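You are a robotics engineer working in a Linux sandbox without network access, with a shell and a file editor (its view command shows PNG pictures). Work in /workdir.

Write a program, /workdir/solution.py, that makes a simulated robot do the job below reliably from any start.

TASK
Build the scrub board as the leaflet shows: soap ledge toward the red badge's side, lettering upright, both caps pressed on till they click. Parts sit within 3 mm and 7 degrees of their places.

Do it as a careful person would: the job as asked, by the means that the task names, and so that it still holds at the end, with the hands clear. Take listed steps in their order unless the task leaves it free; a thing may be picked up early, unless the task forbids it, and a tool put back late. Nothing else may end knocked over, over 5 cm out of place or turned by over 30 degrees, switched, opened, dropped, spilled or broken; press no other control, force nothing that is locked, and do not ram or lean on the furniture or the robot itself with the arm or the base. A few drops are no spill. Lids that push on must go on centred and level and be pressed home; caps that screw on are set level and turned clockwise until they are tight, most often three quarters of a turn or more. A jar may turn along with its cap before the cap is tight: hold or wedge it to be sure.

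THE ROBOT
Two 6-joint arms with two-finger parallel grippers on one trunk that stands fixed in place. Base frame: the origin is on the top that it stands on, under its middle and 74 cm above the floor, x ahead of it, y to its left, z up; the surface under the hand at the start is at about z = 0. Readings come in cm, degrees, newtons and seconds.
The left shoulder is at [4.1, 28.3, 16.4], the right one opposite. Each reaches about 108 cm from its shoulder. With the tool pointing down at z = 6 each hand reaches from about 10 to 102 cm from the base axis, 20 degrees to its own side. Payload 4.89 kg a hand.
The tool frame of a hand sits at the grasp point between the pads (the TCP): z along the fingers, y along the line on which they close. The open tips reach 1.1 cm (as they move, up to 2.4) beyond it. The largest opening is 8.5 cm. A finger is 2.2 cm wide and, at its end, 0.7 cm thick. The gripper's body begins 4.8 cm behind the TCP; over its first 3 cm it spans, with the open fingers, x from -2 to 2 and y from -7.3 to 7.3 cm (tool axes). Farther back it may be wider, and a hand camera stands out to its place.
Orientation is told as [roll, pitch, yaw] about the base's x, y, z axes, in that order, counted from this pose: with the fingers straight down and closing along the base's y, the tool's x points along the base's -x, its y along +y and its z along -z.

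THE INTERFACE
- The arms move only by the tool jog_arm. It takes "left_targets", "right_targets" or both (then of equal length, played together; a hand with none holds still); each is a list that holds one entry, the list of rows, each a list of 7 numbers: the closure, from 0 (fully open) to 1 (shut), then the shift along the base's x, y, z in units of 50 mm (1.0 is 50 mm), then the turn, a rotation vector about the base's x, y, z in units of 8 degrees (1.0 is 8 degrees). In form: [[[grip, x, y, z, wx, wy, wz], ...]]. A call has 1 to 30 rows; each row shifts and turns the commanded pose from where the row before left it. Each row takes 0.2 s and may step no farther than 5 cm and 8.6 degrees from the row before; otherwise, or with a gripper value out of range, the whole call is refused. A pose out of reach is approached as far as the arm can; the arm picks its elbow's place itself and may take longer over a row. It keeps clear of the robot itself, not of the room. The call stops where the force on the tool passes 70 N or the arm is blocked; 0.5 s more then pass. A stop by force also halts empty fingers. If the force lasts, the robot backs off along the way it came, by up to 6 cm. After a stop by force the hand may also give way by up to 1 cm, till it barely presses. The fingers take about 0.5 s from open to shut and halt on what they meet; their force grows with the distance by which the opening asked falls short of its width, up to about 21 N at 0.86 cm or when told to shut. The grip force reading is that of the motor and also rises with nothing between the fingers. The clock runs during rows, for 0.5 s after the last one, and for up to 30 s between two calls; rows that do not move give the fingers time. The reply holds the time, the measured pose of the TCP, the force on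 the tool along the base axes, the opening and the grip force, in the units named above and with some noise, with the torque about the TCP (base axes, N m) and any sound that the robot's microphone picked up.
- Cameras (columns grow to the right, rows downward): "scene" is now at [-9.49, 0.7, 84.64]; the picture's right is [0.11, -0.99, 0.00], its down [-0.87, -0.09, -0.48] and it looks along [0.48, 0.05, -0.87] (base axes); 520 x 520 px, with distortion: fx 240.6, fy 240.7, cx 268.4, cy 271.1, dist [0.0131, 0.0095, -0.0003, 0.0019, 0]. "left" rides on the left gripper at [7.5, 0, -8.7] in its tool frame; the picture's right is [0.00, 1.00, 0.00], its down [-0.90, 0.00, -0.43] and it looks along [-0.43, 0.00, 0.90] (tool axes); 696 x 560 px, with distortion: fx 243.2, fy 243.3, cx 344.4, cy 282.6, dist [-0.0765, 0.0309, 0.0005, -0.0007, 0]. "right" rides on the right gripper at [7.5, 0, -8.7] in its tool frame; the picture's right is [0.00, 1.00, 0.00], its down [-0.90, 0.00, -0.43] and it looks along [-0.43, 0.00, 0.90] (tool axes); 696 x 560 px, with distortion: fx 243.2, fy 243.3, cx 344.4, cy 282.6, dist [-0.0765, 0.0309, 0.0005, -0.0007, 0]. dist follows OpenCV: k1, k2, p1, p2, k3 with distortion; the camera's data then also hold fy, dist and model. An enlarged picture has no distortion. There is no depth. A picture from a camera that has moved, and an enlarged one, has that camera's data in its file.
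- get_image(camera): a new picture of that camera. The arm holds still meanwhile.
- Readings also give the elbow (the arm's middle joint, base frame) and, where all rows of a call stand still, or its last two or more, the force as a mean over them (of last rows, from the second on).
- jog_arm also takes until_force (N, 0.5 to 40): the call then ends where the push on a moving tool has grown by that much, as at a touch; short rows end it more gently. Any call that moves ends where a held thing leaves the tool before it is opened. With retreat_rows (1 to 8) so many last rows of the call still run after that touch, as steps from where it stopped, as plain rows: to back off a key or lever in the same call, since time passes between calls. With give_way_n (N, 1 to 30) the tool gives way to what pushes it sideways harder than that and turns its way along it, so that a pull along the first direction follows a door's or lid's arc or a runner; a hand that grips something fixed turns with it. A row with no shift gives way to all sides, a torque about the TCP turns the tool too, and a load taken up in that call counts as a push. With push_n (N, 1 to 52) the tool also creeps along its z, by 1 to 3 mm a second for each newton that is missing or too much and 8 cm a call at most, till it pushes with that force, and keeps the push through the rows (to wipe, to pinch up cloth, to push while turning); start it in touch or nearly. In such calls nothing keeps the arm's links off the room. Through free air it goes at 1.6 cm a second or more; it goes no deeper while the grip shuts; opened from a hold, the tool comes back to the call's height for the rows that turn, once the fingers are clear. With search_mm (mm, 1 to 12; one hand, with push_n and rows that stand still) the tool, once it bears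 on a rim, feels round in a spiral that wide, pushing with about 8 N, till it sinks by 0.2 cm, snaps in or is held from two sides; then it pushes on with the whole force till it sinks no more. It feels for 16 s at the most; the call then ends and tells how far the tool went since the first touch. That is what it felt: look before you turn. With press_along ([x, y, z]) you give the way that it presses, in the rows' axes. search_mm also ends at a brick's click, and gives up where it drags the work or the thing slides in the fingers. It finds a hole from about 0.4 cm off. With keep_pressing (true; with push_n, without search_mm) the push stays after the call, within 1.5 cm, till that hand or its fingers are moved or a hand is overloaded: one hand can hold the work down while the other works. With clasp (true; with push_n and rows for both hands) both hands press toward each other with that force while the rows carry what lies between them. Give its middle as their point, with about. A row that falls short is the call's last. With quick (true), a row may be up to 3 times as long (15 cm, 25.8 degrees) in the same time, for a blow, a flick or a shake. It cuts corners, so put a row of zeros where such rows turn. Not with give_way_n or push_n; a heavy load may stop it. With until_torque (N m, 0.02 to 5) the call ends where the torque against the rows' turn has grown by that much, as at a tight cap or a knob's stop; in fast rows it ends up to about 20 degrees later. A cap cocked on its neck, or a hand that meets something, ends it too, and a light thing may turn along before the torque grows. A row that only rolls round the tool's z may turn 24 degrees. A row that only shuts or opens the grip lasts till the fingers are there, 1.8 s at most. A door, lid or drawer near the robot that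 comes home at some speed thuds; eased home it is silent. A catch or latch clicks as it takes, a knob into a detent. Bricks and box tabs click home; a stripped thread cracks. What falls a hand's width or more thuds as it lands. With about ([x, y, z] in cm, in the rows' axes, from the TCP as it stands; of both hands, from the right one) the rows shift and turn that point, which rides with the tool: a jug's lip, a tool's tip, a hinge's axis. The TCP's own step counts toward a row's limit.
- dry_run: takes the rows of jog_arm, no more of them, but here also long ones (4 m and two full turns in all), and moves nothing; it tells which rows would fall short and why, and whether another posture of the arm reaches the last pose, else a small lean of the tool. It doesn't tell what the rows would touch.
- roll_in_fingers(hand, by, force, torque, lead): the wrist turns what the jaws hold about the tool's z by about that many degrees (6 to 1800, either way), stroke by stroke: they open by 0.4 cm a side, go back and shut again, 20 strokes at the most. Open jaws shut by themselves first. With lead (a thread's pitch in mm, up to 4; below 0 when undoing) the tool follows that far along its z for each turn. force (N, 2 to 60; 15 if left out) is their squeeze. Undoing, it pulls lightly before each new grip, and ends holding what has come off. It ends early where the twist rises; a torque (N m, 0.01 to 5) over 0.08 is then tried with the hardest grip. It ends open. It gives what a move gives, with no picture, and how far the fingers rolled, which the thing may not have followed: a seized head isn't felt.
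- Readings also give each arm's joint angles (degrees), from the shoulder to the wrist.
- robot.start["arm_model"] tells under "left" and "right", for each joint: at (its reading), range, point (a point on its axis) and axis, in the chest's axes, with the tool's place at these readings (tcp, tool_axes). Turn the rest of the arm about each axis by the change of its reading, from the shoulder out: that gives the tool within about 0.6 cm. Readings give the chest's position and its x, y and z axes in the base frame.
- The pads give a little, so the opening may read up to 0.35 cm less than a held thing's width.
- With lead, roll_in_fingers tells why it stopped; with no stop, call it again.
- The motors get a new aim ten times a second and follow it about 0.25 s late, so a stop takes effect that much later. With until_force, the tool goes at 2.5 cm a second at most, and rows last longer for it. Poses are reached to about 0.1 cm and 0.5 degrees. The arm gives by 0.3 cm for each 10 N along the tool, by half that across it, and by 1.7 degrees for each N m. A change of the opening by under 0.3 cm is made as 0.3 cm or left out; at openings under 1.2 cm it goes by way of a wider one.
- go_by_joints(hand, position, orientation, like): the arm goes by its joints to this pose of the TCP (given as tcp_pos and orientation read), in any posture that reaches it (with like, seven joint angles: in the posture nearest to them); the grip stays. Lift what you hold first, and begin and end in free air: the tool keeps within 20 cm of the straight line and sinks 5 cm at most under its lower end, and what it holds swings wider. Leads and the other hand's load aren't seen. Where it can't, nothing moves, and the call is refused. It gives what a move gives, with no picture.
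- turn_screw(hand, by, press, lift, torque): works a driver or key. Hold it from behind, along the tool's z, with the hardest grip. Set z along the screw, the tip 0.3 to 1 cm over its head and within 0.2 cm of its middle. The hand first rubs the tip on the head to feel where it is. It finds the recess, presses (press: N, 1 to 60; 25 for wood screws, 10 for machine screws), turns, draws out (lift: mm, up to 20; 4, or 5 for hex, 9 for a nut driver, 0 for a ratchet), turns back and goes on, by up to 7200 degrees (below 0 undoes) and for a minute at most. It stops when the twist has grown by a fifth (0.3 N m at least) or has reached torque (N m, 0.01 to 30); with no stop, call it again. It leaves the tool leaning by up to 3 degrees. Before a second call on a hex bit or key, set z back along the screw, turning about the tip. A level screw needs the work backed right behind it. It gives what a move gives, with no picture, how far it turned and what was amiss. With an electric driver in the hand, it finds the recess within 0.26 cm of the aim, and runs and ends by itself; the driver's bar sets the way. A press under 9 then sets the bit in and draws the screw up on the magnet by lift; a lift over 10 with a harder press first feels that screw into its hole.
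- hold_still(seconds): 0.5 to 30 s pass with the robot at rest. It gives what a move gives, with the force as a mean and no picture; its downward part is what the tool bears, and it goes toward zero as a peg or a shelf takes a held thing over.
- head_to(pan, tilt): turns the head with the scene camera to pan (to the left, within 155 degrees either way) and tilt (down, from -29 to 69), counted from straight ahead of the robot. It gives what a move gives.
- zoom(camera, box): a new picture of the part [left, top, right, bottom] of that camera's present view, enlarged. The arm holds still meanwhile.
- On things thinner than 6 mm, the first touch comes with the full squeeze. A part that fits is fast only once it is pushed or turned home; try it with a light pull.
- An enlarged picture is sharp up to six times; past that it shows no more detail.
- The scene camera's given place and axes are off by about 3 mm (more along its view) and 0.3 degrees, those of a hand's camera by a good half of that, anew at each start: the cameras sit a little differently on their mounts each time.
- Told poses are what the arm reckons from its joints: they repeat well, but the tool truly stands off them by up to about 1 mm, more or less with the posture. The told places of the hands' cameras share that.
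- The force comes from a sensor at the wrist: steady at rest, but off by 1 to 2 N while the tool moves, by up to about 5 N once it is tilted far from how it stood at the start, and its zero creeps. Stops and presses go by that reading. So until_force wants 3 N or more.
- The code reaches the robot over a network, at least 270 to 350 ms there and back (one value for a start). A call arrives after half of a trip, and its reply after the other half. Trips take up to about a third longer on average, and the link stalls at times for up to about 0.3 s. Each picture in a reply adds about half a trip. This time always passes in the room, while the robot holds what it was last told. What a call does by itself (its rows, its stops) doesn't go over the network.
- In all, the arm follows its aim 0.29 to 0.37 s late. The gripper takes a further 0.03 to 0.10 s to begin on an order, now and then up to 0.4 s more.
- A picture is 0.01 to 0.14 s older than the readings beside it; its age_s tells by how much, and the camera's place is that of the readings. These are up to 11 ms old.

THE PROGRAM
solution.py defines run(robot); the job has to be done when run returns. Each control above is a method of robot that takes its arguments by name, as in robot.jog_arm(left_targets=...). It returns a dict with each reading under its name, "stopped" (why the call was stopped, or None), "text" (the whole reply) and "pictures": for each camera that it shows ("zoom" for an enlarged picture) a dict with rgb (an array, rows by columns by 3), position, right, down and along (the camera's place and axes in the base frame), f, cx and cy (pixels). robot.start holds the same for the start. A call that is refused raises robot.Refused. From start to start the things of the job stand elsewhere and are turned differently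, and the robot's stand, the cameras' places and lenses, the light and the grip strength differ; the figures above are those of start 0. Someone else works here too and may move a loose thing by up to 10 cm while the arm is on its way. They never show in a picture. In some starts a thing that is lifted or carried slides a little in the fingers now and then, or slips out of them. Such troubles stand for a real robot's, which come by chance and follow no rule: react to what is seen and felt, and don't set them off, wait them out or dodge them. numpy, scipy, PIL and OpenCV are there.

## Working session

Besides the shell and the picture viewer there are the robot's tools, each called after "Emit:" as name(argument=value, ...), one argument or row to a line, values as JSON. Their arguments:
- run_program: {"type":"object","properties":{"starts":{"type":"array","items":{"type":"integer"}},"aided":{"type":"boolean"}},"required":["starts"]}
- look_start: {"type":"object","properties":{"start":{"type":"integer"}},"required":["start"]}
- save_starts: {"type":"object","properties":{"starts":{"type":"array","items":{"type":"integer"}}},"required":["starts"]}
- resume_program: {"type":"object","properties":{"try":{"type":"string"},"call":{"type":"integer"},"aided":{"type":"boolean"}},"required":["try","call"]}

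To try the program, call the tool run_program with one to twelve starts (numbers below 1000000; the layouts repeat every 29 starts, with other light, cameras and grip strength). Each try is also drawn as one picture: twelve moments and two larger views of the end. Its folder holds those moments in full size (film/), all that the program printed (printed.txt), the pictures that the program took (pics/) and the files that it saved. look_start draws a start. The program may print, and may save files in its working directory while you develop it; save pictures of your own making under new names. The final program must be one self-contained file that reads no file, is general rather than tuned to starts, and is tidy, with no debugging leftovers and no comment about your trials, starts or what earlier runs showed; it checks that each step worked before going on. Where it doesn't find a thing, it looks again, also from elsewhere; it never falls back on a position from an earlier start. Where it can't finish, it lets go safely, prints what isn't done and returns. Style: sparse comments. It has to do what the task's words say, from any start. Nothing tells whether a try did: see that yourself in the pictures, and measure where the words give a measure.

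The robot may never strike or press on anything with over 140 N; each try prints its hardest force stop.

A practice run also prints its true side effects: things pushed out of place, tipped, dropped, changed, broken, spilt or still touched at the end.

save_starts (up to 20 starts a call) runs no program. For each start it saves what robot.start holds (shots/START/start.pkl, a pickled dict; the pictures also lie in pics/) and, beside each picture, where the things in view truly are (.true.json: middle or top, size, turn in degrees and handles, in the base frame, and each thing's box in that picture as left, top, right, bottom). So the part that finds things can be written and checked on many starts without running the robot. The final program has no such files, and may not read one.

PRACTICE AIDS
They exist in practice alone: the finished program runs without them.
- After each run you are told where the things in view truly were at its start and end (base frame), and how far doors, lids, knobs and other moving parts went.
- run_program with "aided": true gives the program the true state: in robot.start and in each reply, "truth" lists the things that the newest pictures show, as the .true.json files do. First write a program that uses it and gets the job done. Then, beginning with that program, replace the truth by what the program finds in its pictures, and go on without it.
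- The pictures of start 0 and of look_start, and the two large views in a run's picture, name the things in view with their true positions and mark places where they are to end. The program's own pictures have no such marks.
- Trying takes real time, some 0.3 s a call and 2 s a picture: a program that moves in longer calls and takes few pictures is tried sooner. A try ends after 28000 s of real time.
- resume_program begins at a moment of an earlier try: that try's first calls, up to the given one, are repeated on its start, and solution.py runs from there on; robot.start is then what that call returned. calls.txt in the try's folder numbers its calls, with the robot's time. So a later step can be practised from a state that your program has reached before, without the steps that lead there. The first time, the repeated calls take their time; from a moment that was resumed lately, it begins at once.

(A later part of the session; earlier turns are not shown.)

Emit:
run_program(
  starts=[100,101,102,103,104,105,106,107,108,109,110,111],
  aided=true,
)

```text
start 100: the program ran to its end; ended at 23 s after 14 calls; force stops 0; side effects: none; picture: runs/009_start100/film.png
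truly, at the start (base frame, cm): scrub board frame middle [37.1, 8.0, 14.0], turned -90.0 degrees; zinc slat middle [19.9, 24.4, 1.6], turned 3.0 degrees; zinc slat middle [31.9, -14.2, 1.9], turned -90.0 degrees; zinc slat middle [37.1, 30.2, 1.9], turned -90.0 degrees; zinc slat middle [26.3, -14.2, 1.9], turned -90.0 degrees; wooden slat middle [31.7, 30.2, 1.9], turned -90.0 degrees; wooden slat middle [37.5, -14.2, 1.9], turned -90.0 degrees; wooden slat middle [44.2, 31.3, 1.9], turned -92.0 degrees; soap ledge middle [45.4, -14.2, 1.9], turned -90.0 degrees; head panel middle [55.0, 10.1, 1.0], turned 108.0 degrees; crown rail middle [17.2, 5.1, 0.7], turned -105.0 degrees; dowel cap middle [31.5, 11.0, 2.0], turned -90.0 degrees; dowel cap middle [51.7, -5.6, 1.1], turned -85.0 degrees; scrubber parts board middle [37.1, 8.0, 0.9], turned -90.0 degrees; scrub board leaflet middle [63.6, -23.0, 13.3], turned -90.0 degrees
truly, at the end (base frame, cm): scrub board frame middle [37.1, 8.0, 14.0], turned -90.0 degrees; zinc slat middle [19.9, 24.4, 1.6], turned 3.0 degrees; zinc slat middle [31.9, -14.2, 1.9], turned -90.0 degrees; zinc slat middle [37.1, 30.2, 1.9], turned -90.0 degrees; zinc slat middle [26.3, -14.2, 1.9], turned -90.0 degrees; wooden slat middle [31.7, 30.2, 1.9], turned -90.0 degrees; wooden slat middle [37.5, -14.2, 1.9], turned -90.0 degrees; wooden slat middle [44.2, 31.3, 1.9], turned -92.0 degrees; soap ledge middle [45.4, -14.2, 1.9], turned -90.0 degrees; head panel middle [55.0, 10.1, 1.0], turned 108.0 degrees; crown rail middle [17.2, 5.1, 0.7], turned -105.0 degrees; dowel cap middle [31.5, 11.0, 2.0], turned -90.0 degrees; dowel cap middle [51.7, -5.6, 1.1], turned -85.0 degrees; scrubber parts board middle [37.1, 8.0, 0.9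], turned -90.0 degrees; scrub board leaflet middle [63.6, -23.0, 13.3], turned -90.0 degrees

start 101: the program ran to its end; ended at 23 s after 14 calls; force stops 0; side effects: none; picture: runs/009_start101/film.png
truly, at the start (base frame, cm): scrub board frame middle [50.9, 15.7, 13.6], turned -176.0 degrees; zinc slat middle [16.6, 28.9, 1.0], turned -65.0 degrees; zinc slat middle [32.9, -9.1, 1.9], turned -89.0 degrees; zinc slat middle [37.8, 42.7, 1.9], turned 92.0 degrees; zinc slat middle [27.3, -9.2, 1.9], turned -89.0 degrees; wooden slat middle [31.9, 37.1, 1.9], turned -110.0 degrees; wooden slat middle [38.5, -9.0, 1.9], turned -89.0 degrees; wooden slat middle [43.3, 39.1, 1.9], turned -102.0 degrees; soap ledge middle [46.4, -8.9, 1.9], turned -89.0 degrees; head panel middle [48.5, 35.6, 3.1], turned -89.0 degrees; crown rail middle [16.1, 8.9, 0.7], turned 64.0 degrees; dowel cap middle [34.8, 15.2, 2.0], turned -176.0 degrees; dowel cap middle [43.5, 27.6, 2.0], turned 101.0 degrees; scrubber parts board middle [37.8, 13.2, 0.9], turned -89.0 degrees; scrub board leaflet middle [63.2, -17.2, 13.3], turned -91.0 degrees
truly, at the end (base frame, cm): scrub board frame middle [50.9, 15.7, 13.6], turned -176.0 degrees; zinc slat middle [16.6, 28.9, 1.0], turned -65.0 degrees; zinc slat middle [32.9, -9.1, 1.9], turned -89.0 degrees; zinc slat middle [37.8, 42.7, 1.9], turned 92.0 degrees; zinc slat middle [27.3, -9.2, 1.9], turned -89.0 degrees; wooden slat middle [31.9, 37.1, 1.9], turned -110.0 degrees; wooden slat middle [38.5, -9.0, 1.9], turned -89.0 degrees; wooden slat middle [43.3, 39.1, 1.9], turned -102.0 degrees; soap ledge middle [46.4, -8.9, 1.9], turned -89.0 degrees; head panel middle [48.5, 35.6, 3.1], turned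 -89.0 degrees; crown rail middle [16.1, 8.9, 0.7], turned 64.0 degrees; dowel cap middle [34.8, 15.2, 2.0], turned -176.0 degrees; dowel cap middle [43.5, 27.6, 2.0], turned 101.0 degrees; scrubber parts board middle [37.8, 13.2, 0.9], turned -89.0 degrees; scrub board leaflet middle [63.2, -17.2, 13.3], turned -91.0 degrees

start 102: the program ran to its end; ended at 24 s after 14 calls; force stops 0; side effects: none; picture: runs/009_start102/film.png
truly, at the start (base frame, cm): scrub board frame middle [47.7, 5.7, 13.6], turned -163.0 degrees; zinc slat middle [16.9, 28.9, 1.0], turned 118.0 degrees; zinc slat middle [31.9, -19.2, 1.9], turned -90.0 degrees; zinc slat middle [37.1, 25.2, 1.9], turned -90.0 degrees; zinc slat middle [26.3, -19.2, 1.9], turned -90.0 degrees; wooden slat middle [31.2, 27.8, 1.9], turned 84.0 degrees; wooden slat middle [37.5, -19.2, 1.9], turned -90.0 degrees; wooden slat middle [42.5, 25.2, 1.9], turned -90.0 degrees; soap ledge middle [45.4, -19.2, 1.9], turned -90.0 degrees; head panel middle [48.1, 25.2, 3.1], turned -90.0 degrees; crown rail middle [17.6, -6.6, 0.7], turned 75.0 degrees; dowel cap middle [31.5, 6.0, 2.0], turned -90.0 degrees; dowel cap middle [30.1, -3.3, 2.0], turned -180.0 degrees; scrub board leaflet middle [63.4, -30.2, 13.3], turned -94.0 degrees; filter board middle [60.0, -2.0, 68.5], turned -90.0 degrees; scrubber parts board middle [37.1, 3.0, 0.9], turned -90.0 degrees
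truly, at the end (base frame, cm): scrub board frame middle [47.7, 5.7, 13.6], turned -163.0 degrees; zinc slat middle [16.9, 28.9, 1.0], turned 118.0 degrees; zinc slat middle [31.9, -19.2, 1.9], turned -90.0 degrees; zinc slat middle [37.1, 25.2, 1.9], turned -90.0 degrees; zinc slat middle [26.3, -19.2, 1.9], turned -90.0 degrees; wooden slat middle [31.2, 27.8, 1.9], turned 84.0 degrees; wooden slat middle [37.5, -19.2, 1.9], turned -90.0 degrees; wooden slat middle [42.5, 25.2, 1.9], turned -90.0 degrees; soap ledge middle [45.4, -19.2, 1.9], turned -90.0 degrees; head panel middle [48.1, 25.2, 3.1], turned -90.0 degrees; crown rail middle [17.6, -6.6, 0.7], turned 75.0 degrees; dowel cap middle [31.5, 6.0, 2.0], turned -90.0 degrees; dowel cap middle [30.1, -3.3, 2.0], turned -180.0 degrees; scrub board leaflet middle [63.4, -30.2, 13.3], turned -94.0 degrees; scrubber parts board middle [37.1, 3.0, 0.9], turned -90.0 degrees

start 103: the program ran to its end; ended at 24 s after 14 calls; force stops 0; side effects: none; picture: runs/009_start103/film.png
truly, at the start (base frame, cm): scrub board frame middle [37.5, 2.9, 14.0], turned -90.0 degrees; zinc slat middle [17.2, 18.7, 1.0], turned 85.0 degrees; zinc slat middle [32.4, -19.3, 1.9], turned -90.0 degrees; zinc slat middle [37.2, 28.8, 1.9], turned 106.0 degrees; zinc slat middle [26.8, -19.3, 1.9], turned -90.0 degrees; wooden slat middle [31.9, 25.1, 1.9], turned -90.0 degrees; wooden slat middle [38.0, -19.3, 1.9], turned -90.0 degrees; wooden slat middle [42.7, 25.2, 1.9], turned -90.0 degrees; soap ledge middle [45.9, -19.2, 1.9], turned -90.0 degrees; head panel middle [53.6, 27.7, 1.2], turned -128.0 degrees; crown rail middle [15.7, -2.5, 0.7], turned 104.0 degrees; dowel cap middle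 [50.7, -0.8, 2.0], turned -64.0 degrees; dowel cap middle [31.9, -0.1, 2.0], turned -90.0 degrees; scrubber parts board middle [37.5, 2.9, 0.9], turned -90.0 degrees
truly, at the end (base frame, cm): scrub board frame middle [37.5, 2.9, 14.0], turned -90.0 degrees; zinc slat middle [17.2, 18.7, 1.0], turned 85.0 degrees; zinc slat middle [32.4, -19.3, 1.9], turned -90.0 degrees; zinc slat middle [37.2, 28.8, 1.9], turned 106.0 degrees; zinc slat middle [26.8, -19.3, 1.9], turned -90.0 degrees; wooden slat middle [31.9, 25.1, 1.9], turned -90.0 degrees; wooden slat middle [38.0, -19.3, 1.9], turned -90.0 degrees; wooden slat middle [42.7, 25.2, 1.9], turned -90.0 degrees; soap ledge middle [45.9, -19.2, 1.9], turned -90.0 degrees; head panel middle [53.6, 27.7, 1.2], turned -128.0 degrees; crown rail middle [15.7, -2.5, 0.7], turned 104.0 degrees; dowel cap middle [50.7, -0.8, 2.0], turned -64.0 degrees; dowel cap middle [31.9, -0.1, 2.0], turned -90.0 degrees; scrub board leaflet middle [64.2, -30.0, 13.3], turned -90.0 degrees; scrubber parts board middle [37.5, 2.9, 0.9], turned -90.0 degrees

start 104: the program ran to its end; ended at 24 s after 14 calls; force stops 0; side effects: none; picture: runs/009_start104/film.png
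truly, at the start (base frame, cm): scrub board frame middle [37.1, 3.0, 14.0], turned -90.0 degrees; zinc slat middle [25.3, 32.5, 1.9], turned 89.0 degrees; zinc slat middle [31.9, -19.2, 1.9], turned -90.0 degrees; zinc slat middle [37.2, 31.0, 1.9], turned 104.0 degrees; zinc slat middle [26.3, -19.2, 1.9], turned -90.0 degrees; wooden slat middle [31.2, 30.7, 1.9], turned -79.0 degrees; wooden slat middle [37.5, -19.2, 1.9], turned -90.0 degrees; wooden slat middle [42.5, 25.2, 1.9], turned -90.0 degrees; soap ledge middle [45.4, -19.2, 1.9], turned -90.0 degrees; head panel middle [48.1, 25.2, 3.1], turned -90.0 degrees; crown rail middle [24.6, 2.2, 1.6], turned -89.0 degrees; dowel cap middle [48.9, 1.6, 2.0], turned 49.0 degrees; dowel cap middle [31.5, 0.0, 2.0], turned -90.0 degrees; scrub board leaflet middle [63.0, -26.6, 13.3], turned -88.0 degrees; filter board middle [60.0, -2.0, 68.5], turned -90.0 degrees; black peg middle [60.7, 59.0, 0.8], turned -82.0 degrees
truly, at the end (base frame, cm): scrub board frame middle [37.1, 3.0, 14.0], turned -90.0 degrees; zinc slat middle [25.3, 32.5, 1.9], turned 89.0 degrees; zinc slat middle [31.9, -19.2, 1.9], turned -90.0 degrees; zinc slat middle [37.2, 31.0, 1.9], turned 104.0 degrees; zinc slat middle [26.3, -19.2, 1.9], turned -90.0 degrees; wooden slat middle [31.2, 30.7, 1.9], turned -79.0 degrees; wooden slat middle [37.5, -19.2, 1.9], turned -90.0 degrees; wooden slat middle [42.5, 25.2, 1.9], turned -90.0 degrees; soap ledge middle [45.4, -19.2, 1.9], turned -90.0 degrees; head panel middle [48.1, 25.2, 3.1], turned -90.0 degrees; crown rail middle [24.6, 2.2, 1.6], turned -89.0 degrees; dowel cap middle [48.9, 1.6, 2.0], turned 49.0 degrees; dowel cap middle [31.5, 0.0, 2.0], turned -90.0 degrees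; scrub board leaflet middle [63.0, -26.6, 13.3], turned -88.0 degrees; scrubber parts board middle [37.1, 3.0, 0.9], turned -90.0 degrees

start 105: the program ran to its end; ended at 24 s after 14 calls; force stops 0; side effects: none; picture: runs/009_start105/film.png
truly, at the start (base frame, cm): scrub board frame middle [32.1, 8.0, 14.0], turned -90.0 degrees; zinc slat middle [21.3, 30.2, 1.9], turned -90.0 degrees; zinc slat middle [26.9, -14.2, 1.9], turned -90.0 degrees; zinc slat middle [32.1, 30.2, 1.9], turned -90.0 degrees; zinc slat middle [21.3, -14.2, 1.9], turned -90.0 degrees; wooden slat middle [27.2, 37.3, 1.9], turned 78.0 degrees; wooden slat middle [32.5, -14.2, 1.9], turned -90.0 degrees; wooden slat middle [47.2, 13.8, 1.0], turned 87.0 degrees; soap ledge middle [40.4, -14.2, 1.9], turned -90.0 degrees; head panel middle [43.1, 30.2, 3.1], turned -90.0 degrees; crown rail middle [19.5, 6.0, 1.6], turned -100.0 degrees; dowel cap middle [26.5, 11.0, 2.0], turned -90.0 degrees; dowel cap middle [26.5, 5.0, 2.0], turned -90.0 degrees; scrub board leaflet middle [59.9, -26.6, 13.3], turned -90.0 degrees; filter board middle [55.0, 3.0, 68.5], turned -90.0 degrees; scrubber parts board middle [32.1, 8.0, 0.9], turned -90.0 degrees
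truly, at the end (base frame, cm): scrub board frame middle [32.1, 8.0, 14.0], turned -90.0 degrees; zinc slat middle [21.3, 30.2, 1.9], turned -90.0 degrees; zinc slat middle [26.9, -14.2, 1.9], turned -90.0 degrees; zinc slat middle [32.1, 30.2, 1.9], turned -90.0 degrees; zinc slat middle [21.3, -14.2, 1.9], turned -90.0 degrees; wooden slat middle [27.2, 37.3, 1.9], turned 78.0 degrees; wooden slat middle [32.5, -14.2, 1.9], turned -90.0 degrees; wooden slat middle [47.2, 13.8, 1.0], turned 87.0 degrees; soap ledge middle [40.4, -14.2, 1.9], turned -90.0 degrees; head panel middle [43.1, 30.2, 3.1], turned -90.0 degrees; crown rail middle [19.5, 6.0, 1.6], turned -100.0 degrees; dowel cap middle [26.5, 11.0, 2.0], turned -90.0 degrees; dowel cap middle [26.5, 5.0, 2.0], turned -90.0 degrees; scrub board leaflet middle [59.9, -26.6, 13.3], turned -90.0 degrees; scrubber parts board middle [32.1, 8.0, 0.9], turned -90.0 degrees

start 106: the program ran to its end; ended at 24 s after 14 calls; force stops 0; side effects: none; picture: runs/009_start106/film.png
truly, at the start (base frame, cm): scrub board frame middle [37.1, 3.0, 14.0], turned -90.0 degrees; zinc slat middle [19.0, 21.7, 1.6], turned 9.0 degrees; zinc slat middle [31.9, -19.2, 1.9], turned -90.0 degrees; zinc slat middle [37.1, 25.2, 1.9], turned -90.0 degrees; zinc slat middle [26.3, -19.2, 1.9], turned -90.0 degrees; wooden slat middle [31.7, 25.2, 1.9], turned -90.0 degrees; wooden slat middle [37.5, -19.2, 1.9], turned -90.0 degrees; wooden slat middle [40.0, 30.0, 1.9], turned 92.0 degrees; soap ledge middle [45.4, -19.2, 1.9], turned -90.0 degrees; head panel middle [52.0, 20.0, 2.9], turned 46.0 degrees; crown rail middle [22.4, 1.3, 1.4], turned 81.0 degrees; dowel cap middle [50.2,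 -0.6, 2.0], turned 85.0 degrees; dowel cap middle [31.5, 0.0, 2.0], turned -90.0 degrees; scrubber parts board middle [37.1, 3.0, 0.9], turned -90.0 degrees; filter board middle [60.0, -2.0, 68.5], turned -90.0 degrees; filter head middle [60.0, -2.0, 77.2], turned -90.0 degrees
truly, at the end (base frame, cm): scrub board frame middle [37.1, 3.0, 14.0], turned -90.0 degrees; zinc slat middle [19.0, 21.7, 1.6], turned 9.0 degrees; zinc slat middle [31.9, -19.2, 1.9], turned -90.0 degrees; zinc slat middle [37.1, 25.2, 1.9], turned -90.0 degrees; zinc slat middle [26.3, -19.2, 1.9], turned -90.0 degrees; wooden slat middle [31.7, 25.2, 1.9], turned -90.0 degrees; wooden slat middle [37.5, -19.2, 1.9], turned -90.0 degrees; wooden slat middle [40.0, 30.0, 1.9], turned 92.0 degrees; soap ledge middle [45.4, -19.2, 1.9], turned -90.0 degrees; head panel middle [52.0, 20.0, 2.9], turned 46.0 degrees; crown rail middle [22.4, 1.3, 1.4], turned 81.0 degrees; dowel cap middle [50.2, -0.6, 2.0], turned 85.0 degrees; dowel cap middle [31.5, 0.0, 2.0], turned -90.0 degrees; scrub board leaflet middle [62.2, -27.1, 13.3], turned -90.0 degrees; scrubber parts board middle [37.1, 3.0, 0.9], turned -90.0 degrees

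start 107: the program ran to its end; ended at 22 s after 14 calls; force stops 0; side effects: none; picture: runs/009_start107/film.png
truly, at the start (base frame, cm): scrub board frame middle [25.5, 2.3, 14.0], turned -88.0 degrees; zinc slat middle [9.5, 26.5, 1.7], turned 39.0 degrees; zinc slat middle [21.0, -20.0, 1.9], turned -88.0 degrees; zinc slat middle [24.7, 34.0, 1.9], turned 93.0 degrees; zinc slat middle [15.4, -20.2, 1.9], turned -88.0 degrees; wooden slat middle [19.4, 24.3, 1.9], turned -88.0 degrees; wooden slat middle [26.6, -19.9, 1.9], turned -88.0 degrees; wooden slat middle [30.2, 24.7, 1.9], turned -88.0 degrees; soap ledge middle [34.5, -19.6, 1.9], turned -88.0 degrees; head panel middle [42.6, 17.9, 0.6], turned -99.0 degrees; crown rail middle [14.5, 2.0, 1.6], turned -88.0 degrees; dowel cap middle [42.6, -14.8, 1.2], turned -148.0 degrees; dowel cap middle [36.5, 3.3, 2.0], turned -90.0 degrees; scrub board leaflet middle [53.8, -28.4, 13.3], turned -88.0 degrees; scrap tray middle [50.0, 20.5, 70.4], turned -90.0 degrees; scrubber parts board middle [25.5, 2.3, 0.9], turned -88.0 degrees
truly, at the end (base frame, cm): scrub board frame middle [25.5, 2.3, 14.0], turned -88.0 degrees; zinc slat middle [9.5, 26.5, 1.7], turned 39.0 degrees; zinc slat middle [21.0, -20.0, 1.9], turned -88.0 degrees; zinc slat middle [24.7, 34.0, 1.9], turned 93.0 degrees; zinc slat middle [15.4, -20.2, 1.9], turned -88.0 degrees; wooden slat middle [19.4, 24.3, 1.9], turned -88.0 degrees; wooden slat middle [26.6, -19.9, 1.9], turned -88.0 degrees; wooden slat middle [30.2, 24.7, 1.9], turned -88.0 degrees; soap ledge middle [34.5, -19.6, 1.9], turned -88.0 degrees; head panel middle [42.6, 17.9, 0.6], turned -99.0 degrees; crown rail middle [14.5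, 2.0, 1.6], turned -88.0 degrees; dowel cap middle [42.6, -14.8, 1.2], turned -148.0 degrees; dowel cap middle [36.5, 3.3, 2.0], turned -90.0 degrees; scrub board leaflet middle [53.8, -28.4, 13.3], turned -88.0 degrees; scrubber parts board middle [25.5, 2.3, 0.9], turned -88.0 degrees; scrap tray middle [50.0, 20.5, 70.4], turned -90.0 degrees

start 108: the program ran to its end; ended at 22 s after 14 calls; force stops 0; side effects: none; picture: runs/009_start108/film.png
truly, at the start (base frame, cm): scrub board frame middle [26.3, 3.6, 14.0], turned -88.0 degrees; zinc slat middle [4.3, 21.7, 1.0], turned -113.0 degrees; zinc slat middle [22.1, -18.8, 1.9], turned -88.0 degrees; zinc slat middle [25.4, 25.8, 1.9], turned -88.0 degrees; zinc slat middle [16.5, -19.0, 1.9], turned -88.0 degrees; wooden slat middle [19.7, 29.6, 1.9], turned 111.0 degrees; wooden slat middle [27.7, -18.6, 1.9], turned -88.0 degrees; wooden slat middle [30.8, 26.0, 1.9], turned -88.0 degrees; soap ledge middle [35.6, -18.2, 1.9], turned -88.0 degrees; head panel middle [41.6, 26.8, 1.5], turned -52.0 degrees; crown rail middle [12.4, 1.1, 1.5], turned -89.0 degrees; dowel cap middle [20.6, 6.4, 2.0], turned -88.0 degrees; dowel cap middle [39.0, 4.6, 2.0], turned -147.0 degrees; scrub board leaflet middle [54.0, -24.9, 13.3], turned -90.0 degrees; black peg middle [50.7, 59.0, 0.8], turned -82.0 degrees; filter board middle [50.0, -2.0, 68.5], turned -90.0 degrees
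truly, at the end (base frame, cm): scrub board frame middle [26.3, 3.6, 14.0], turned -88.0 degrees; zinc slat middle [4.3, 21.7, 1.0], turned -113.0 degrees; zinc slat middle [22.1, -18.8, 1.9], turned -88.0 degrees; zinc slat middle [25.4, 25.8, 1.9], turned -88.0 degrees; zinc slat middle [16.5, -19.0, 1.9], turned -88.0 degrees; wooden slat middle [19.7, 29.6, 1.9], turned 111.0 degrees; wooden slat middle [27.7, -18.6, 1.9], turned -88.0 degrees; wooden slat middle [30.8, 26.0, 1.9], turned -88.0 degrees; soap ledge middle [35.6, -18.2, 1.9], turned -88.0 degrees; head panel middle [41.6, 26.8, 1.5], turned -52.0 degrees; crown rail middle [12.4, 1.1, 1.5], turned -89.0 degrees; dowel cap middle [20.6, 6.4, 2.0], turned -88.0 degrees; dowel cap middle [39.0, 4.6, 2.0], turned -147.0 degrees; scrub board leaflet middle [54.0, -24.9, 13.3], turned -90.0 degrees; scrubber parts board middle [26.3, 3.6, 0.9], turned -88.0 degrees

start 109: the program ran to its end; ended at 23 s after 14 calls; force stops 0; side effects: none; picture: runs/009_start109/film.png
truly, at the start (base frame, cm): scrub board frame middle [32.1, 8.0, 14.0], turned -90.0 degrees; zinc slat middle [10.3, 22.3, 1.0], turned 150.0 degrees; zinc slat middle [26.9, -14.2, 1.9], turned -90.0 degrees; zinc slat middle [32.1, 30.2, 1.9], turned -90.0 degrees; zinc slat middle [21.3, -14.2, 1.9], turned -90.0 degrees; wooden slat middle [26.7, 30.2, 1.9], turned -90.0 degrees; wooden slat middle [32.5, -14.2, 1.9], turned -90.0 degrees; wooden slat middle [38.1, 27.9, 1.9], turned -104.0 degrees; soap ledge middle [40.4, -14.2, 1.9], turned -90.0 degrees; head panel middle [43.1, 30.2, 3.1], turned -90.0 degrees; crown rail middle [21.1, 8.0, 1.6], turned -90.0 degrees; dowel cap middle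 [43.3, 14.6, 2.0], turned -92.0 degrees; dowel cap middle [43.9, -3.2, 2.0], turned 42.0 degrees; scrub board leaflet middle [57.2, -18.9, 13.3], turned -89.0 degrees; filter board middle [55.0, 3.0, 68.5], turned -90.0 degrees; scrubber parts board middle [32.1, 8.0, 0.9], turned -90.0 degrees
truly, at the end (base frame, cm): scrub board frame middle [32.1, 8.0, 14.0], turned -90.0 degrees; zinc slat middle [10.3, 22.3, 1.0], turned 150.0 degrees; zinc slat middle [26.9, -14.2, 1.9], turned -90.0 degrees; zinc slat middle [32.1, 30.2, 1.9], turned -90.0 degrees; zinc slat middle [21.3, -14.2, 1.9], turned -90.0 degrees; wooden slat middle [26.7, 30.2, 1.9], turned -90.0 degrees; wooden slat middle [32.5, -14.2, 1.9], turned -90.0 degrees; wooden slat middle [38.1, 27.9, 1.9], turned -104.0 degrees; soap ledge middle [40.4, -14.2, 1.9], turned -90.0 degrees; head panel middle [43.1, 30.2, 3.1], turned -90.0 degrees; crown rail middle [21.1, 8.0, 1.6], turned -90.0 degrees; dowel cap middle [43.3, 14.6, 2.0], turned -92.0 degrees; dowel cap middle [43.9, -3.2, 2.0], turned 42.0 degrees; scrubber parts board middle [32.1, 8.0, 0.9], turned -90.0 degrees; scrub board leaflet middle [57.2, -18.9, 13.3], turned -89.0 degrees

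start 110: the program ran to its end; ended at 22 s after 14 calls; force stops 0; side effects: none; picture: runs/009_start110/film.png
truly, at the start (base frame, cm): scrub board frame middle [32.1, 8.0, 14.0], turned -90.0 degrees; zinc slat middle [17.9, 23.5, 1.8], turned -117.0 degrees; zinc slat middle [26.9, -14.2, 1.9], turned -90.0 degrees; zinc slat middle [32.1, 30.2, 1.9], turned -90.0 degrees; zinc slat middle [21.3, -14.2, 1.9], turned -90.0 degrees; wooden slat middle [26.7, 30.2, 1.9], turned -90.0 degrees; wooden slat middle [32.5, -14.2, 1.9], turned -90.0 degrees; wooden slat middle [38.6, 33.6, 1.9], turned -76.0 degrees; soap ledge middle [40.4, -14.2, 1.9], turned -90.0 degrees; head panel middle [45.5, 32.9, 3.1], turned 95.0 degrees; crown rail middle [13.0, -5.5, 0.7], turned -68.0 degrees; dowel cap middle [16.3, 10.2, 1.1], turned -105.0 degrees; dowel cap middle [42.0, 6.8, 2.0], turned -178.0 degrees; scrub board leaflet middle [59.5, -25.1, 13.3], turned -91.0 degrees; black peg middle [55.7, 64.0, 0.8], turned -82.0 degrees; filter board middle [55.0, 3.0, 68.5], turned -90.0 degrees
truly, at the end (base frame, cm): scrub board frame middle [32.1, 8.0, 14.0], turned -90.0 degrees; zinc slat middle [17.9, 23.5, 1.8], turned -117.0 degrees; zinc slat middle [26.9, -14.2, 1.9], turned -90.0 degrees; zinc slat middle [32.1, 30.2, 1.9], turned -90.0 degrees; zinc slat middle [21.3, -14.2, 1.9], turned -90.0 degrees; wooden slat middle [26.7, 30.2, 1.9], turned -90.0 degrees; wooden slat middle [32.5, -14.2, 1.9], turned -90.0 degrees; wooden slat middle [38.6, 33.6, 1.9], turned -76.0 degrees; soap ledge middle [40.4, -14.2, 1.9], turned -90.0 degrees; head panel middle [45.5, 32.9, 3.1], turned 95.0 degrees; crown rail middle [13.0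, -5.5, 0.7], turned -68.0 degrees; dowel cap middle [16.3, 10.2, 1.1], turned -105.0 degrees; dowel cap middle [42.0, 6.8, 2.0], turned -178.0 degrees; scrubber parts board middle [32.1, 8.0, 0.9], turned -90.0 degrees; scrub board leaflet middle [59.5, -25.1, 13.3], turned -91.0 degrees

start 111: the program ran to its end; ended at 24 s after 14 calls; force stops 0; side effects: none; picture: runs/009_start111/film.png
truly, at the start (base frame, cm): scrub board frame middle [32.1, 8.0, 14.0], turned -90.0 degrees; zinc slat middle [15.6, 27.4, 1.7], turned 14.0 degrees; zinc slat middle [26.9, -14.2, 1.9], turned -90.0 degrees; zinc slat middle [32.1, 30.2, 1.9], turned -90.0 degrees; zinc slat middle [21.3, -14.2, 1.9], turned -90.0 degrees; wooden slat middle [17.6, 20.5, 1.8], turned -179.0 degrees; wooden slat middle [32.5, -14.2, 1.9], turned -90.0 degrees; wooden slat middle [42.6, 31.6, 1.9], turned 129.0 degrees; soap ledge middle [40.4, -14.2, 1.9], turned -90.0 degrees; head panel middle [46.5, 16.1, 3.0], turned -140.0 degrees; crown rail middle [11.8, -5.2, 0.7], turned -107.0 degrees; dowel cap middle [17.1, 11.6, 1.1], turned -98.0 degrees; dowel cap middle [45.2, -10.3, 2.0], turned -112.0 degrees; scrub board leaflet middle [59.3, -21.4, 13.3], turned -88.0 degrees; scrubber parts board middle [32.1, 8.0, 0.9], turned -90.0 degrees; filter board middle [55.0, 3.0, 68.5], turned -90.0 degrees
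truly, at the end (base frame, cm): scrub board frame middle [32.1, 8.0, 14.0], turned -90.0 degrees; zinc slat middle [15.6, 27.4, 1.7], turned 14.0 degrees; zinc slat middle [26.9, -14.2, 1.9], turned -90.0 degrees; zinc slat middle [32.1, 30.2, 1.9], turned -90.0 degrees; zinc slat middle [21.3, -14.2, 1.9], turned -90.0 degrees; wooden slat middle [17.6, 20.5, 1.8], turned -179.0 degrees; wooden slat middle [32.5, -14.2, 1.9], turned -90.0 degrees; wooden slat middle [42.6, 31.6, 1.9], turned 129.0 degrees; soap ledge middle [40.4, -14.2, 1.9], turned -90.0 degrees; head panel middle [46.5, 16.1, 3.0], turned -140.0 degrees; crown rail middle [11.8, -5.2, 0.7], turned -107.0 degrees; dowel cap middle [17.1, 11.6, 1.1], turned -98.0 degrees; dowel cap middle [45.2, -10.3, 2.0], turned -112.0 degrees; scrubber parts board middle [32.1, 8.0, 0.9], turned -90.0 degrees; scrub board leaflet middle [59.3, -21.4, 13.3], turned -88.0 degrees
```

```bash
ls /workdir/runs
```

```text
002_start1
004_start0
005_start0
006_start0
007_start0
008_start0
009_start100
009_start101
009_start102
009_start103
009_start104
009_start105
009_start106
009_start107
009_start108
009_start109
009_start110
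009_start111
```

```bash
cd /workdir && ls && cat src/a_base.py && cat solution.py | tail -80
```

```text
_m.py
dev
m2.py
meas.py
mont.py
pics
runs
shots
solution.py
src
start0
tab.py
tab2.py
tmp
"""Builds the scrub board: 4 zinc slats, 3 wooden slats, soap ledge, head panel, crown rail, 2 caps.

Lengths are in cm and angles in degrees. A pose is a 4 x 4 matrix in the base frame.
"""
import itertools
import math

import cv2
import numpy as np
from scipy.spatial.transform import Rotation

X, Y, Z = np.eye(3)


# ---------------------------------------------------------------- geometry

def unit(v):
    return np.asarray(v, float) / (np.linalg.norm(v) + 1e-12)


def pose(place=(0, 0, 0), axes=None):
    T = np.eye(4)
    T[:3, 3] = place
    if axes is not None:
        T[:3, :3] = axes
    return T


def shift(x=0.0, y=0.0, z=0.0):
    return pose((x, y, z))


def turn(axis, angle):
    return pose(axes=Rotation.from_rotvec(np.asarray(axis, float) * angle, degrees=True).as_matrix())


def inv(T):
    return pose(-T[:3, :3].T @ T[:3, 3], T[:3, :3].T)


def apply(T, points):
    return np.asarray(points, float) @ T[:3, :3].T + T[:3, 3]


def rotvec(A, B):
    """The turn about the base axes that leads from pose A to pose B."""
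    return Rotation.from_matrix(B[:3, :3] @ A[:3, :3].T).as_rotvec(degrees=True)


def angle(u, v):
    return math.degrees(math.acos(np.clip(unit(u) @ unit(v), -1, 1)))


def distance(A, B):
    return float(np.linalg.norm(A[:3, 3] - B[:3, 3]))


def at_height(T, z):
    return pose((T[0, 3], T[1, 3], z), T[:3, :3])


def flat(x, y, z, yaw):
    return shift(x, y, z) @ turn(Z, yaw)


def heading(T):
    return math.degrees(math.atan2(T[1, 0], T[0, 0]))


def axes_from(z, x):
    z = unit(z)
    x = unit(x - z * (x @ z))
    return np.column_stack([x, np.cross(z, x), z])


def box(x0, x1, y0, y1, z0, z1):
    return np.array([sorted((x0, x1)), sorted((y0, y1)), sorted((z0, z1))], float).T


def box_distance(points, b):
    q = np.abs(points - b.mean(0)) - (b[1] - b[0]) / 2
    return np.linalg.norm(np.maximum(q, 0), axis=-1) + np.minimum(q.max(-1), 0)


def box_surface(b, step):
    grids = [np.linspace(lo, hi, max(2, math.ceil((hi - lo) / step) + 1)) for lo, hi in b.T]
    points = np.stack(np.meshgrid(*grids, indexing='ij'), -1).reshape(-1, 3)
    return points[box_distance(points, b) > -1e-6]


def hidden_by(points, eye, b, shrink=0.0):
    """Which points the box hides from the eye."""
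    d = eye - points
    d = np.where(np.abs(d) < 1e-9, 1e-9, d)
    t0, t1 = (b[0] + shrink - points) / d, (b[1] - shrink - points) / d
    near, far = np.minimum(t0, t1).max(-1), np.maximum(t0, t1).min(-1)
    return (near < far) & (far > 0) & (near < 1)


def ring(radius, z, n=32, x=0.0):
    a = np.arange(n) * 2 * np.pi / n
    return np.column_stack([x + radius * np.cos(a), radius * np.sin(a), np.full(n, float(z))])


def straight(A, B, step=4.0, swing=8.0):
    w = rotvec(A, B)
    n = max(1, math.ceil(distance(A, B) / step), math.ceil(np.linalg.norm(w) / swing))
    return [pose(A[:3, 3] + (B - A)[:3, 3] * k / n, turn(w, k / n)[:3, :3] @ A[:3, :3]) for k in range(1, n + 1)]


# ---------------------------------------------------------------- the arms

DOWN = turn(Y, 180)
TRAVEL_Z = 33.5
CEILING_Z = 66.0
FULL_OPENING = 8.5
WRIST_BACK = 24.2


def upright_tool(x, y, z, yaw=0.0):
    return flat(x, y, z, yaw) @ DOWN


def tip_reach(opening):
    return 2.5 - 1.4 * (max(opening - 2.0, 0) / 6.5) ** 2


def hand_boxes(opening):
    """Boxes that enclose the hand, in its tool frame: fingers first, then body, camera and side box."""
    g, tip = opening / 2, tip_reach(opening)
    boxes = []
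    for s in (-1, 1):
        boxes += [box(-1.1, 1.1, s * g, s * (g + 0.7), tip - 3.8, tip),
                  box(-0.9, 0.9, s * (g + 0.6), s * (g + 1.4), tip - 4.4, tip - 0.6),
                  box(-1.95, 1.95, s * g, s * (g + 3.2), -5.0, tip - 4.0),
                  box(-1.5, 1.5, s * (g + 2), s * min(g + 4.8, 7.4), -9.5, tip - 6.0),
                  box(-1.5, 1.5, s * 3, s * 7.1, -9.5, -5.6)]
    return boxes + [box(-2, 2, -4.3, 4.3, -8, -4.7), box(-3.8, 3.8, -3.8, 3.8, -15, -7.8),
                    box(3.5, 9.8, -1.3, 1.3, -11.9, -8.1), box(-5.3, -3, -1.65, 1.65, -12, -8.15)]


class Arm:
    """One arm with its elbow up: where its links lie for a tool pose, and routes between poses."""

    def __init__(self, name, start):
        self.name = name
        self.side = 1 if name == 'left' else -1
        self.base = np.add(start['arm_model'][name]['point'][0], start['chest position'])
        self.home = upright_tool(self.base[0] + 32, self.base[1] + 3 * self.side, TRAVEL_Z)
        self.closure = 0.0
        self.held = None
        self.read(start)
        self.aim = self.tool

    def read(self, reply):
        axes = Rotation.from_euler('xyz', reply[self.name + '_orientation'], degrees=True).as_matrix()
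        self.tool = pose(reply[self.name + '_tcp_pos'], axes @ DOWN[:3, :3])
        self.opening = reply[self.name + '_grip_width']
        self.force = np.array(reply[self.name + '_contact_force'], float)

    def wrist(self, place, z):
        """The wrist's middle, the normal of the arm's plane and the axis of the second wrist joint."""
        middle = place - WRIST_BACK * z
        v = middle[:2] - self.base[:2]
        radius = np.linalg.norm(v)
        if radius < 15:
            return None
        a = math.atan2(v[1], v[0]) + self.side * math.asin(13.4 / radius)
        normal = np.array([-math.sin(a), math.cos(a), 0])
        axis = np.cross(z, normal)
        return (middle, normal, unit(axis)) if np.linalg.norm(axis) > 0.4 else None

    def twist(self, T):
        wrist = self.wrist(T[:3, 3], T[:3, 2])
        return None if wrist is None else math.degrees(math.atan2(wrist[2] @ -T[:3, 1], wrist[2] @ -T[:3, 0]))

    def links(self, T):
        """Spheres (x, y, z, radius) along the links from the shoulder out, or None out of reach."""
        wrist = self.wrist(T[:3, 3], T[:3, 2])
        if wrist is None or abs(self.twist(T)) > 171:
            return None
        middle, normal, axis = wrist
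        ahead, inward = np.cross(normal, Z), -self.side * normal
        second = middle - 10 * axis
        first = second - 12.7 * inward
        r, h = (first - self.base) @ ahead, first[2] - self.base[2]
        span = math.hypot(r, h)
        if not 12.5 < span < 79.5:
            return None
        a = math.atan2(h, r) + math.acos((span ** 2 + 42.5 ** 2 - 39.2 ** 2) / (85 * span))
        if a > math.radians(170):
            return None
        elbow = self.base + 42.5 * (math.cos(a) * ahead + math.sin(a) * Z)
        chain = [(self.base - 16 * Z, self.base + 2 * Z, 7.0, 4), (self.base, self.base + 15 * inward, 6.2, 4),
                 (self.base + 13.8 * inward, elbow + 13.8 * inward, 5.6, 10), (elbow + 15 * inward, elbow, 6.2, 4),
                 (elbow, first, 4.6, 12), (first - 2 * inward, second, 4.4, 6), (second, middle, 4.4, 4),
                 (middle - 2 * T[:3, 2], middle + 8 * T[:3, 2], 4.2, 5)]
        return np.vstack([np.column_stack([np.linspace(p, q, n), np.full(n, size)]) for p, q, size, n in chain])

    def route(self, A, B):
        """Poses from A to B round the arm's base, with the last joint kept off its limit."""
        twists = self.twist(A), self.twist(B)
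        if None in twists:
            return None
        ends = [T[:3, 3] - self.base for T in (A, B)]
        polar = [np.array([math.hypot(*v[:2]), math.atan2(v[1], v[0]), v[2]]) for v in ends]
        lean = Rotation.align_vectors([B[:3, 2]], [A[:3, 2]])[0].as_rotvec(degrees=True)
        for n in (1, 2, 3, 4, 6, 8, 11, 14, 18, 23, 30, 38, 48, 60):
            path = [A]
            for s in np.arange(1, n + 1) / n:
                r, a, h = polar[0] + s * (polar[1] - polar[0])
                place = self.base + (r * math.cos(a), r * math.sin(a), h)
                z = turn(lean, s)[:3, :3] @ A[:3, 2]
                wrist = self.wrist(place, z)
                if wrist is None:
                    return None
                path.append(pose(place, axes_from(z, -wrist[2])) @ turn(Z, -twists[0] - s * (twists[1] - twists[0])))
                if distance(*path[-2:]) > 4.2 or np.linalg.norm(rotvec(*path[-2:])) > 8.2:
                    break
            else:
                return path[1:]
        return None
            return None
        a = math.atan2(v[1], v[0]) + self.side * math.asin(13.4 / radius)
        normal = np.array([-math.sin(a), math.cos(a), 0])
        axis = np.cross(z, normal)
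        return (middle, normal, unit(axis)) if np.linalg.norm(axis) > 0.4 else None

    def twist(self, T):
        wrist = self.wrist(T[:3, 3], T[:3, 2])
        return None if wrist is None else math.degrees(math.atan2(wrist[2] @ -T[:3, 1], wrist[2] @ -T[:3, 0]))

    def links(self, T):
        """Spheres (x, y, z, radius) along the links from the shoulder out, or None out of reach."""
        wrist = self.wrist(T[:3, 3], T[:3, 2])
        if wrist is None or abs(self.twist(T)) > 171:
            return None
        middle, normal, axis = wrist
        ahead, inward = np.cross(normal, Z), -self.side * normal
        second = middle - 10 * axis
        first = second - 12.7 * inward
        r, h = (first - self.base) @ ahead, first[2] - self.base[2]
        span = math.hypot(r, h)
        if not 12.5 < span < 79.5:
            return None
        a = math.atan2(h, r) + math.acos((span ** 2 + 42.5 ** 2 - 39.2 ** 2) / (85 * span))
        if a > math.radians(170):
            return None
        elbow = self.base + 42.5 * (math.cos(a) * ahead + math.sin(a) * Z)
        chain = [(self.base - 16 * Z, self.base + 2 * Z, 7.0, 4), (self.base, self.base + 15 * inward, 6.2, 4),
                 (self.base + 13.8 * inward, elbow + 13.8 * inward, 5.6, 10), (elbow + 15 * inward, elbow, 6.2, 4),
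                 (elbow, first, 4.6, 12), (first - 2 * inward, second, 4.4, 6), (second, middle, 4.4, 4),
                 (middle - 2 * T[:3, 2], middle + 8 * T[:3, 2], 4.2, 5)]
        return np.vstack([np.column_stack([np.linspace(p, q, n), np.full(n, size)]) for p, q, size, n in chain])

    def route(self, A, B):
        """Poses from A to B round the arm's base, with the last joint kept off its limit."""
        twists = self.twist(A), self.twist(B)
        if None in twists:
            return None
        ends = [T[:3, 3] - self.base for T in (A, B)]
        polar = [np.array([math.hypot(*v[:2]), math.atan2(v[1], v[0]), v[2]]) for v in ends]
        lean = Rotation.align_vectors([B[:3, 2]], [A[:3, 2]])[0].as_rotvec(degrees=True)
        for n in (1, 2, 3, 4, 6, 8, 11, 14, 18, 23, 30, 38, 48, 60):
            path = [A]
            for s in np.arange(1, n + 1) / n:
                r, a, h = polar[0] + s * (polar[1] - polar[0])
                place = self.base + (r * math.cos(a), r * math.sin(a), h)
                z = turn(lean, s)[:3, :3] @ A[:3, 2]
                wrist = self.wrist(place, z)
                if wrist is None:
                    return None
                path.append(pose(place, axes_from(z, -wrist[2])) @ turn(Z, -twists[0] - s * (twists[1] - twists[0])))
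                if distance(*path[-2:]) > 4.2 or np.linalg.norm(rotvec(*path[-2:])) > 8.2:
                    break
            else:
                return path[1:]
        return None
import pickle
def run(robot):
    arms={h:Arm(h,robot.start) for h in ('left','right')}
    def follow(a,path):
        rows=[]
        for T in path:
            rows.append([0.0,*map(float,(T-a.aim)[:3,3]/5),*map(float,rotvec(a.aim,T)/8)]); a.aim=T
        for i in range(0,len(rows),30):
            r=robot.jog_arm(**{a.name+'_targets':[rows[i:i+30]]}); a.read(r)
            if r['stopped'] or distance(a.tool,a.aim)>0.5 and i+30>=len(rows): print(r['text'])
    def go(a,T):
        p=straight(a.aim,at_height(a.aim,TRAVEL_Z)); follow(a,p+a.route(p[-1],T))
    L,R=arms['left'],arms['right']
    out=[]
    def snap(a):
        r=robot.get_image(camera=a.name); p=r['pictures'][a.name]
        out.append(dict(pic=p,tool=a.tool,hand=a.name,other=(L if a is R else R).tool,truth=r.get('truth')))
    go(L,L.home)
    for x,y in [(47,-16),(24,-16)]:
        go(R,upright_tool(x,y,TRAVEL_Z)); snap(R)
    go(R,R.home)
    for x,y in [(47,32),(47,8),(24,8),(28,26)]:
        go(L,upright_tool(x,y,TRAVEL_Z)); snap(L)
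    pickle.dump(out,open('survey.pkl','wb'))
```

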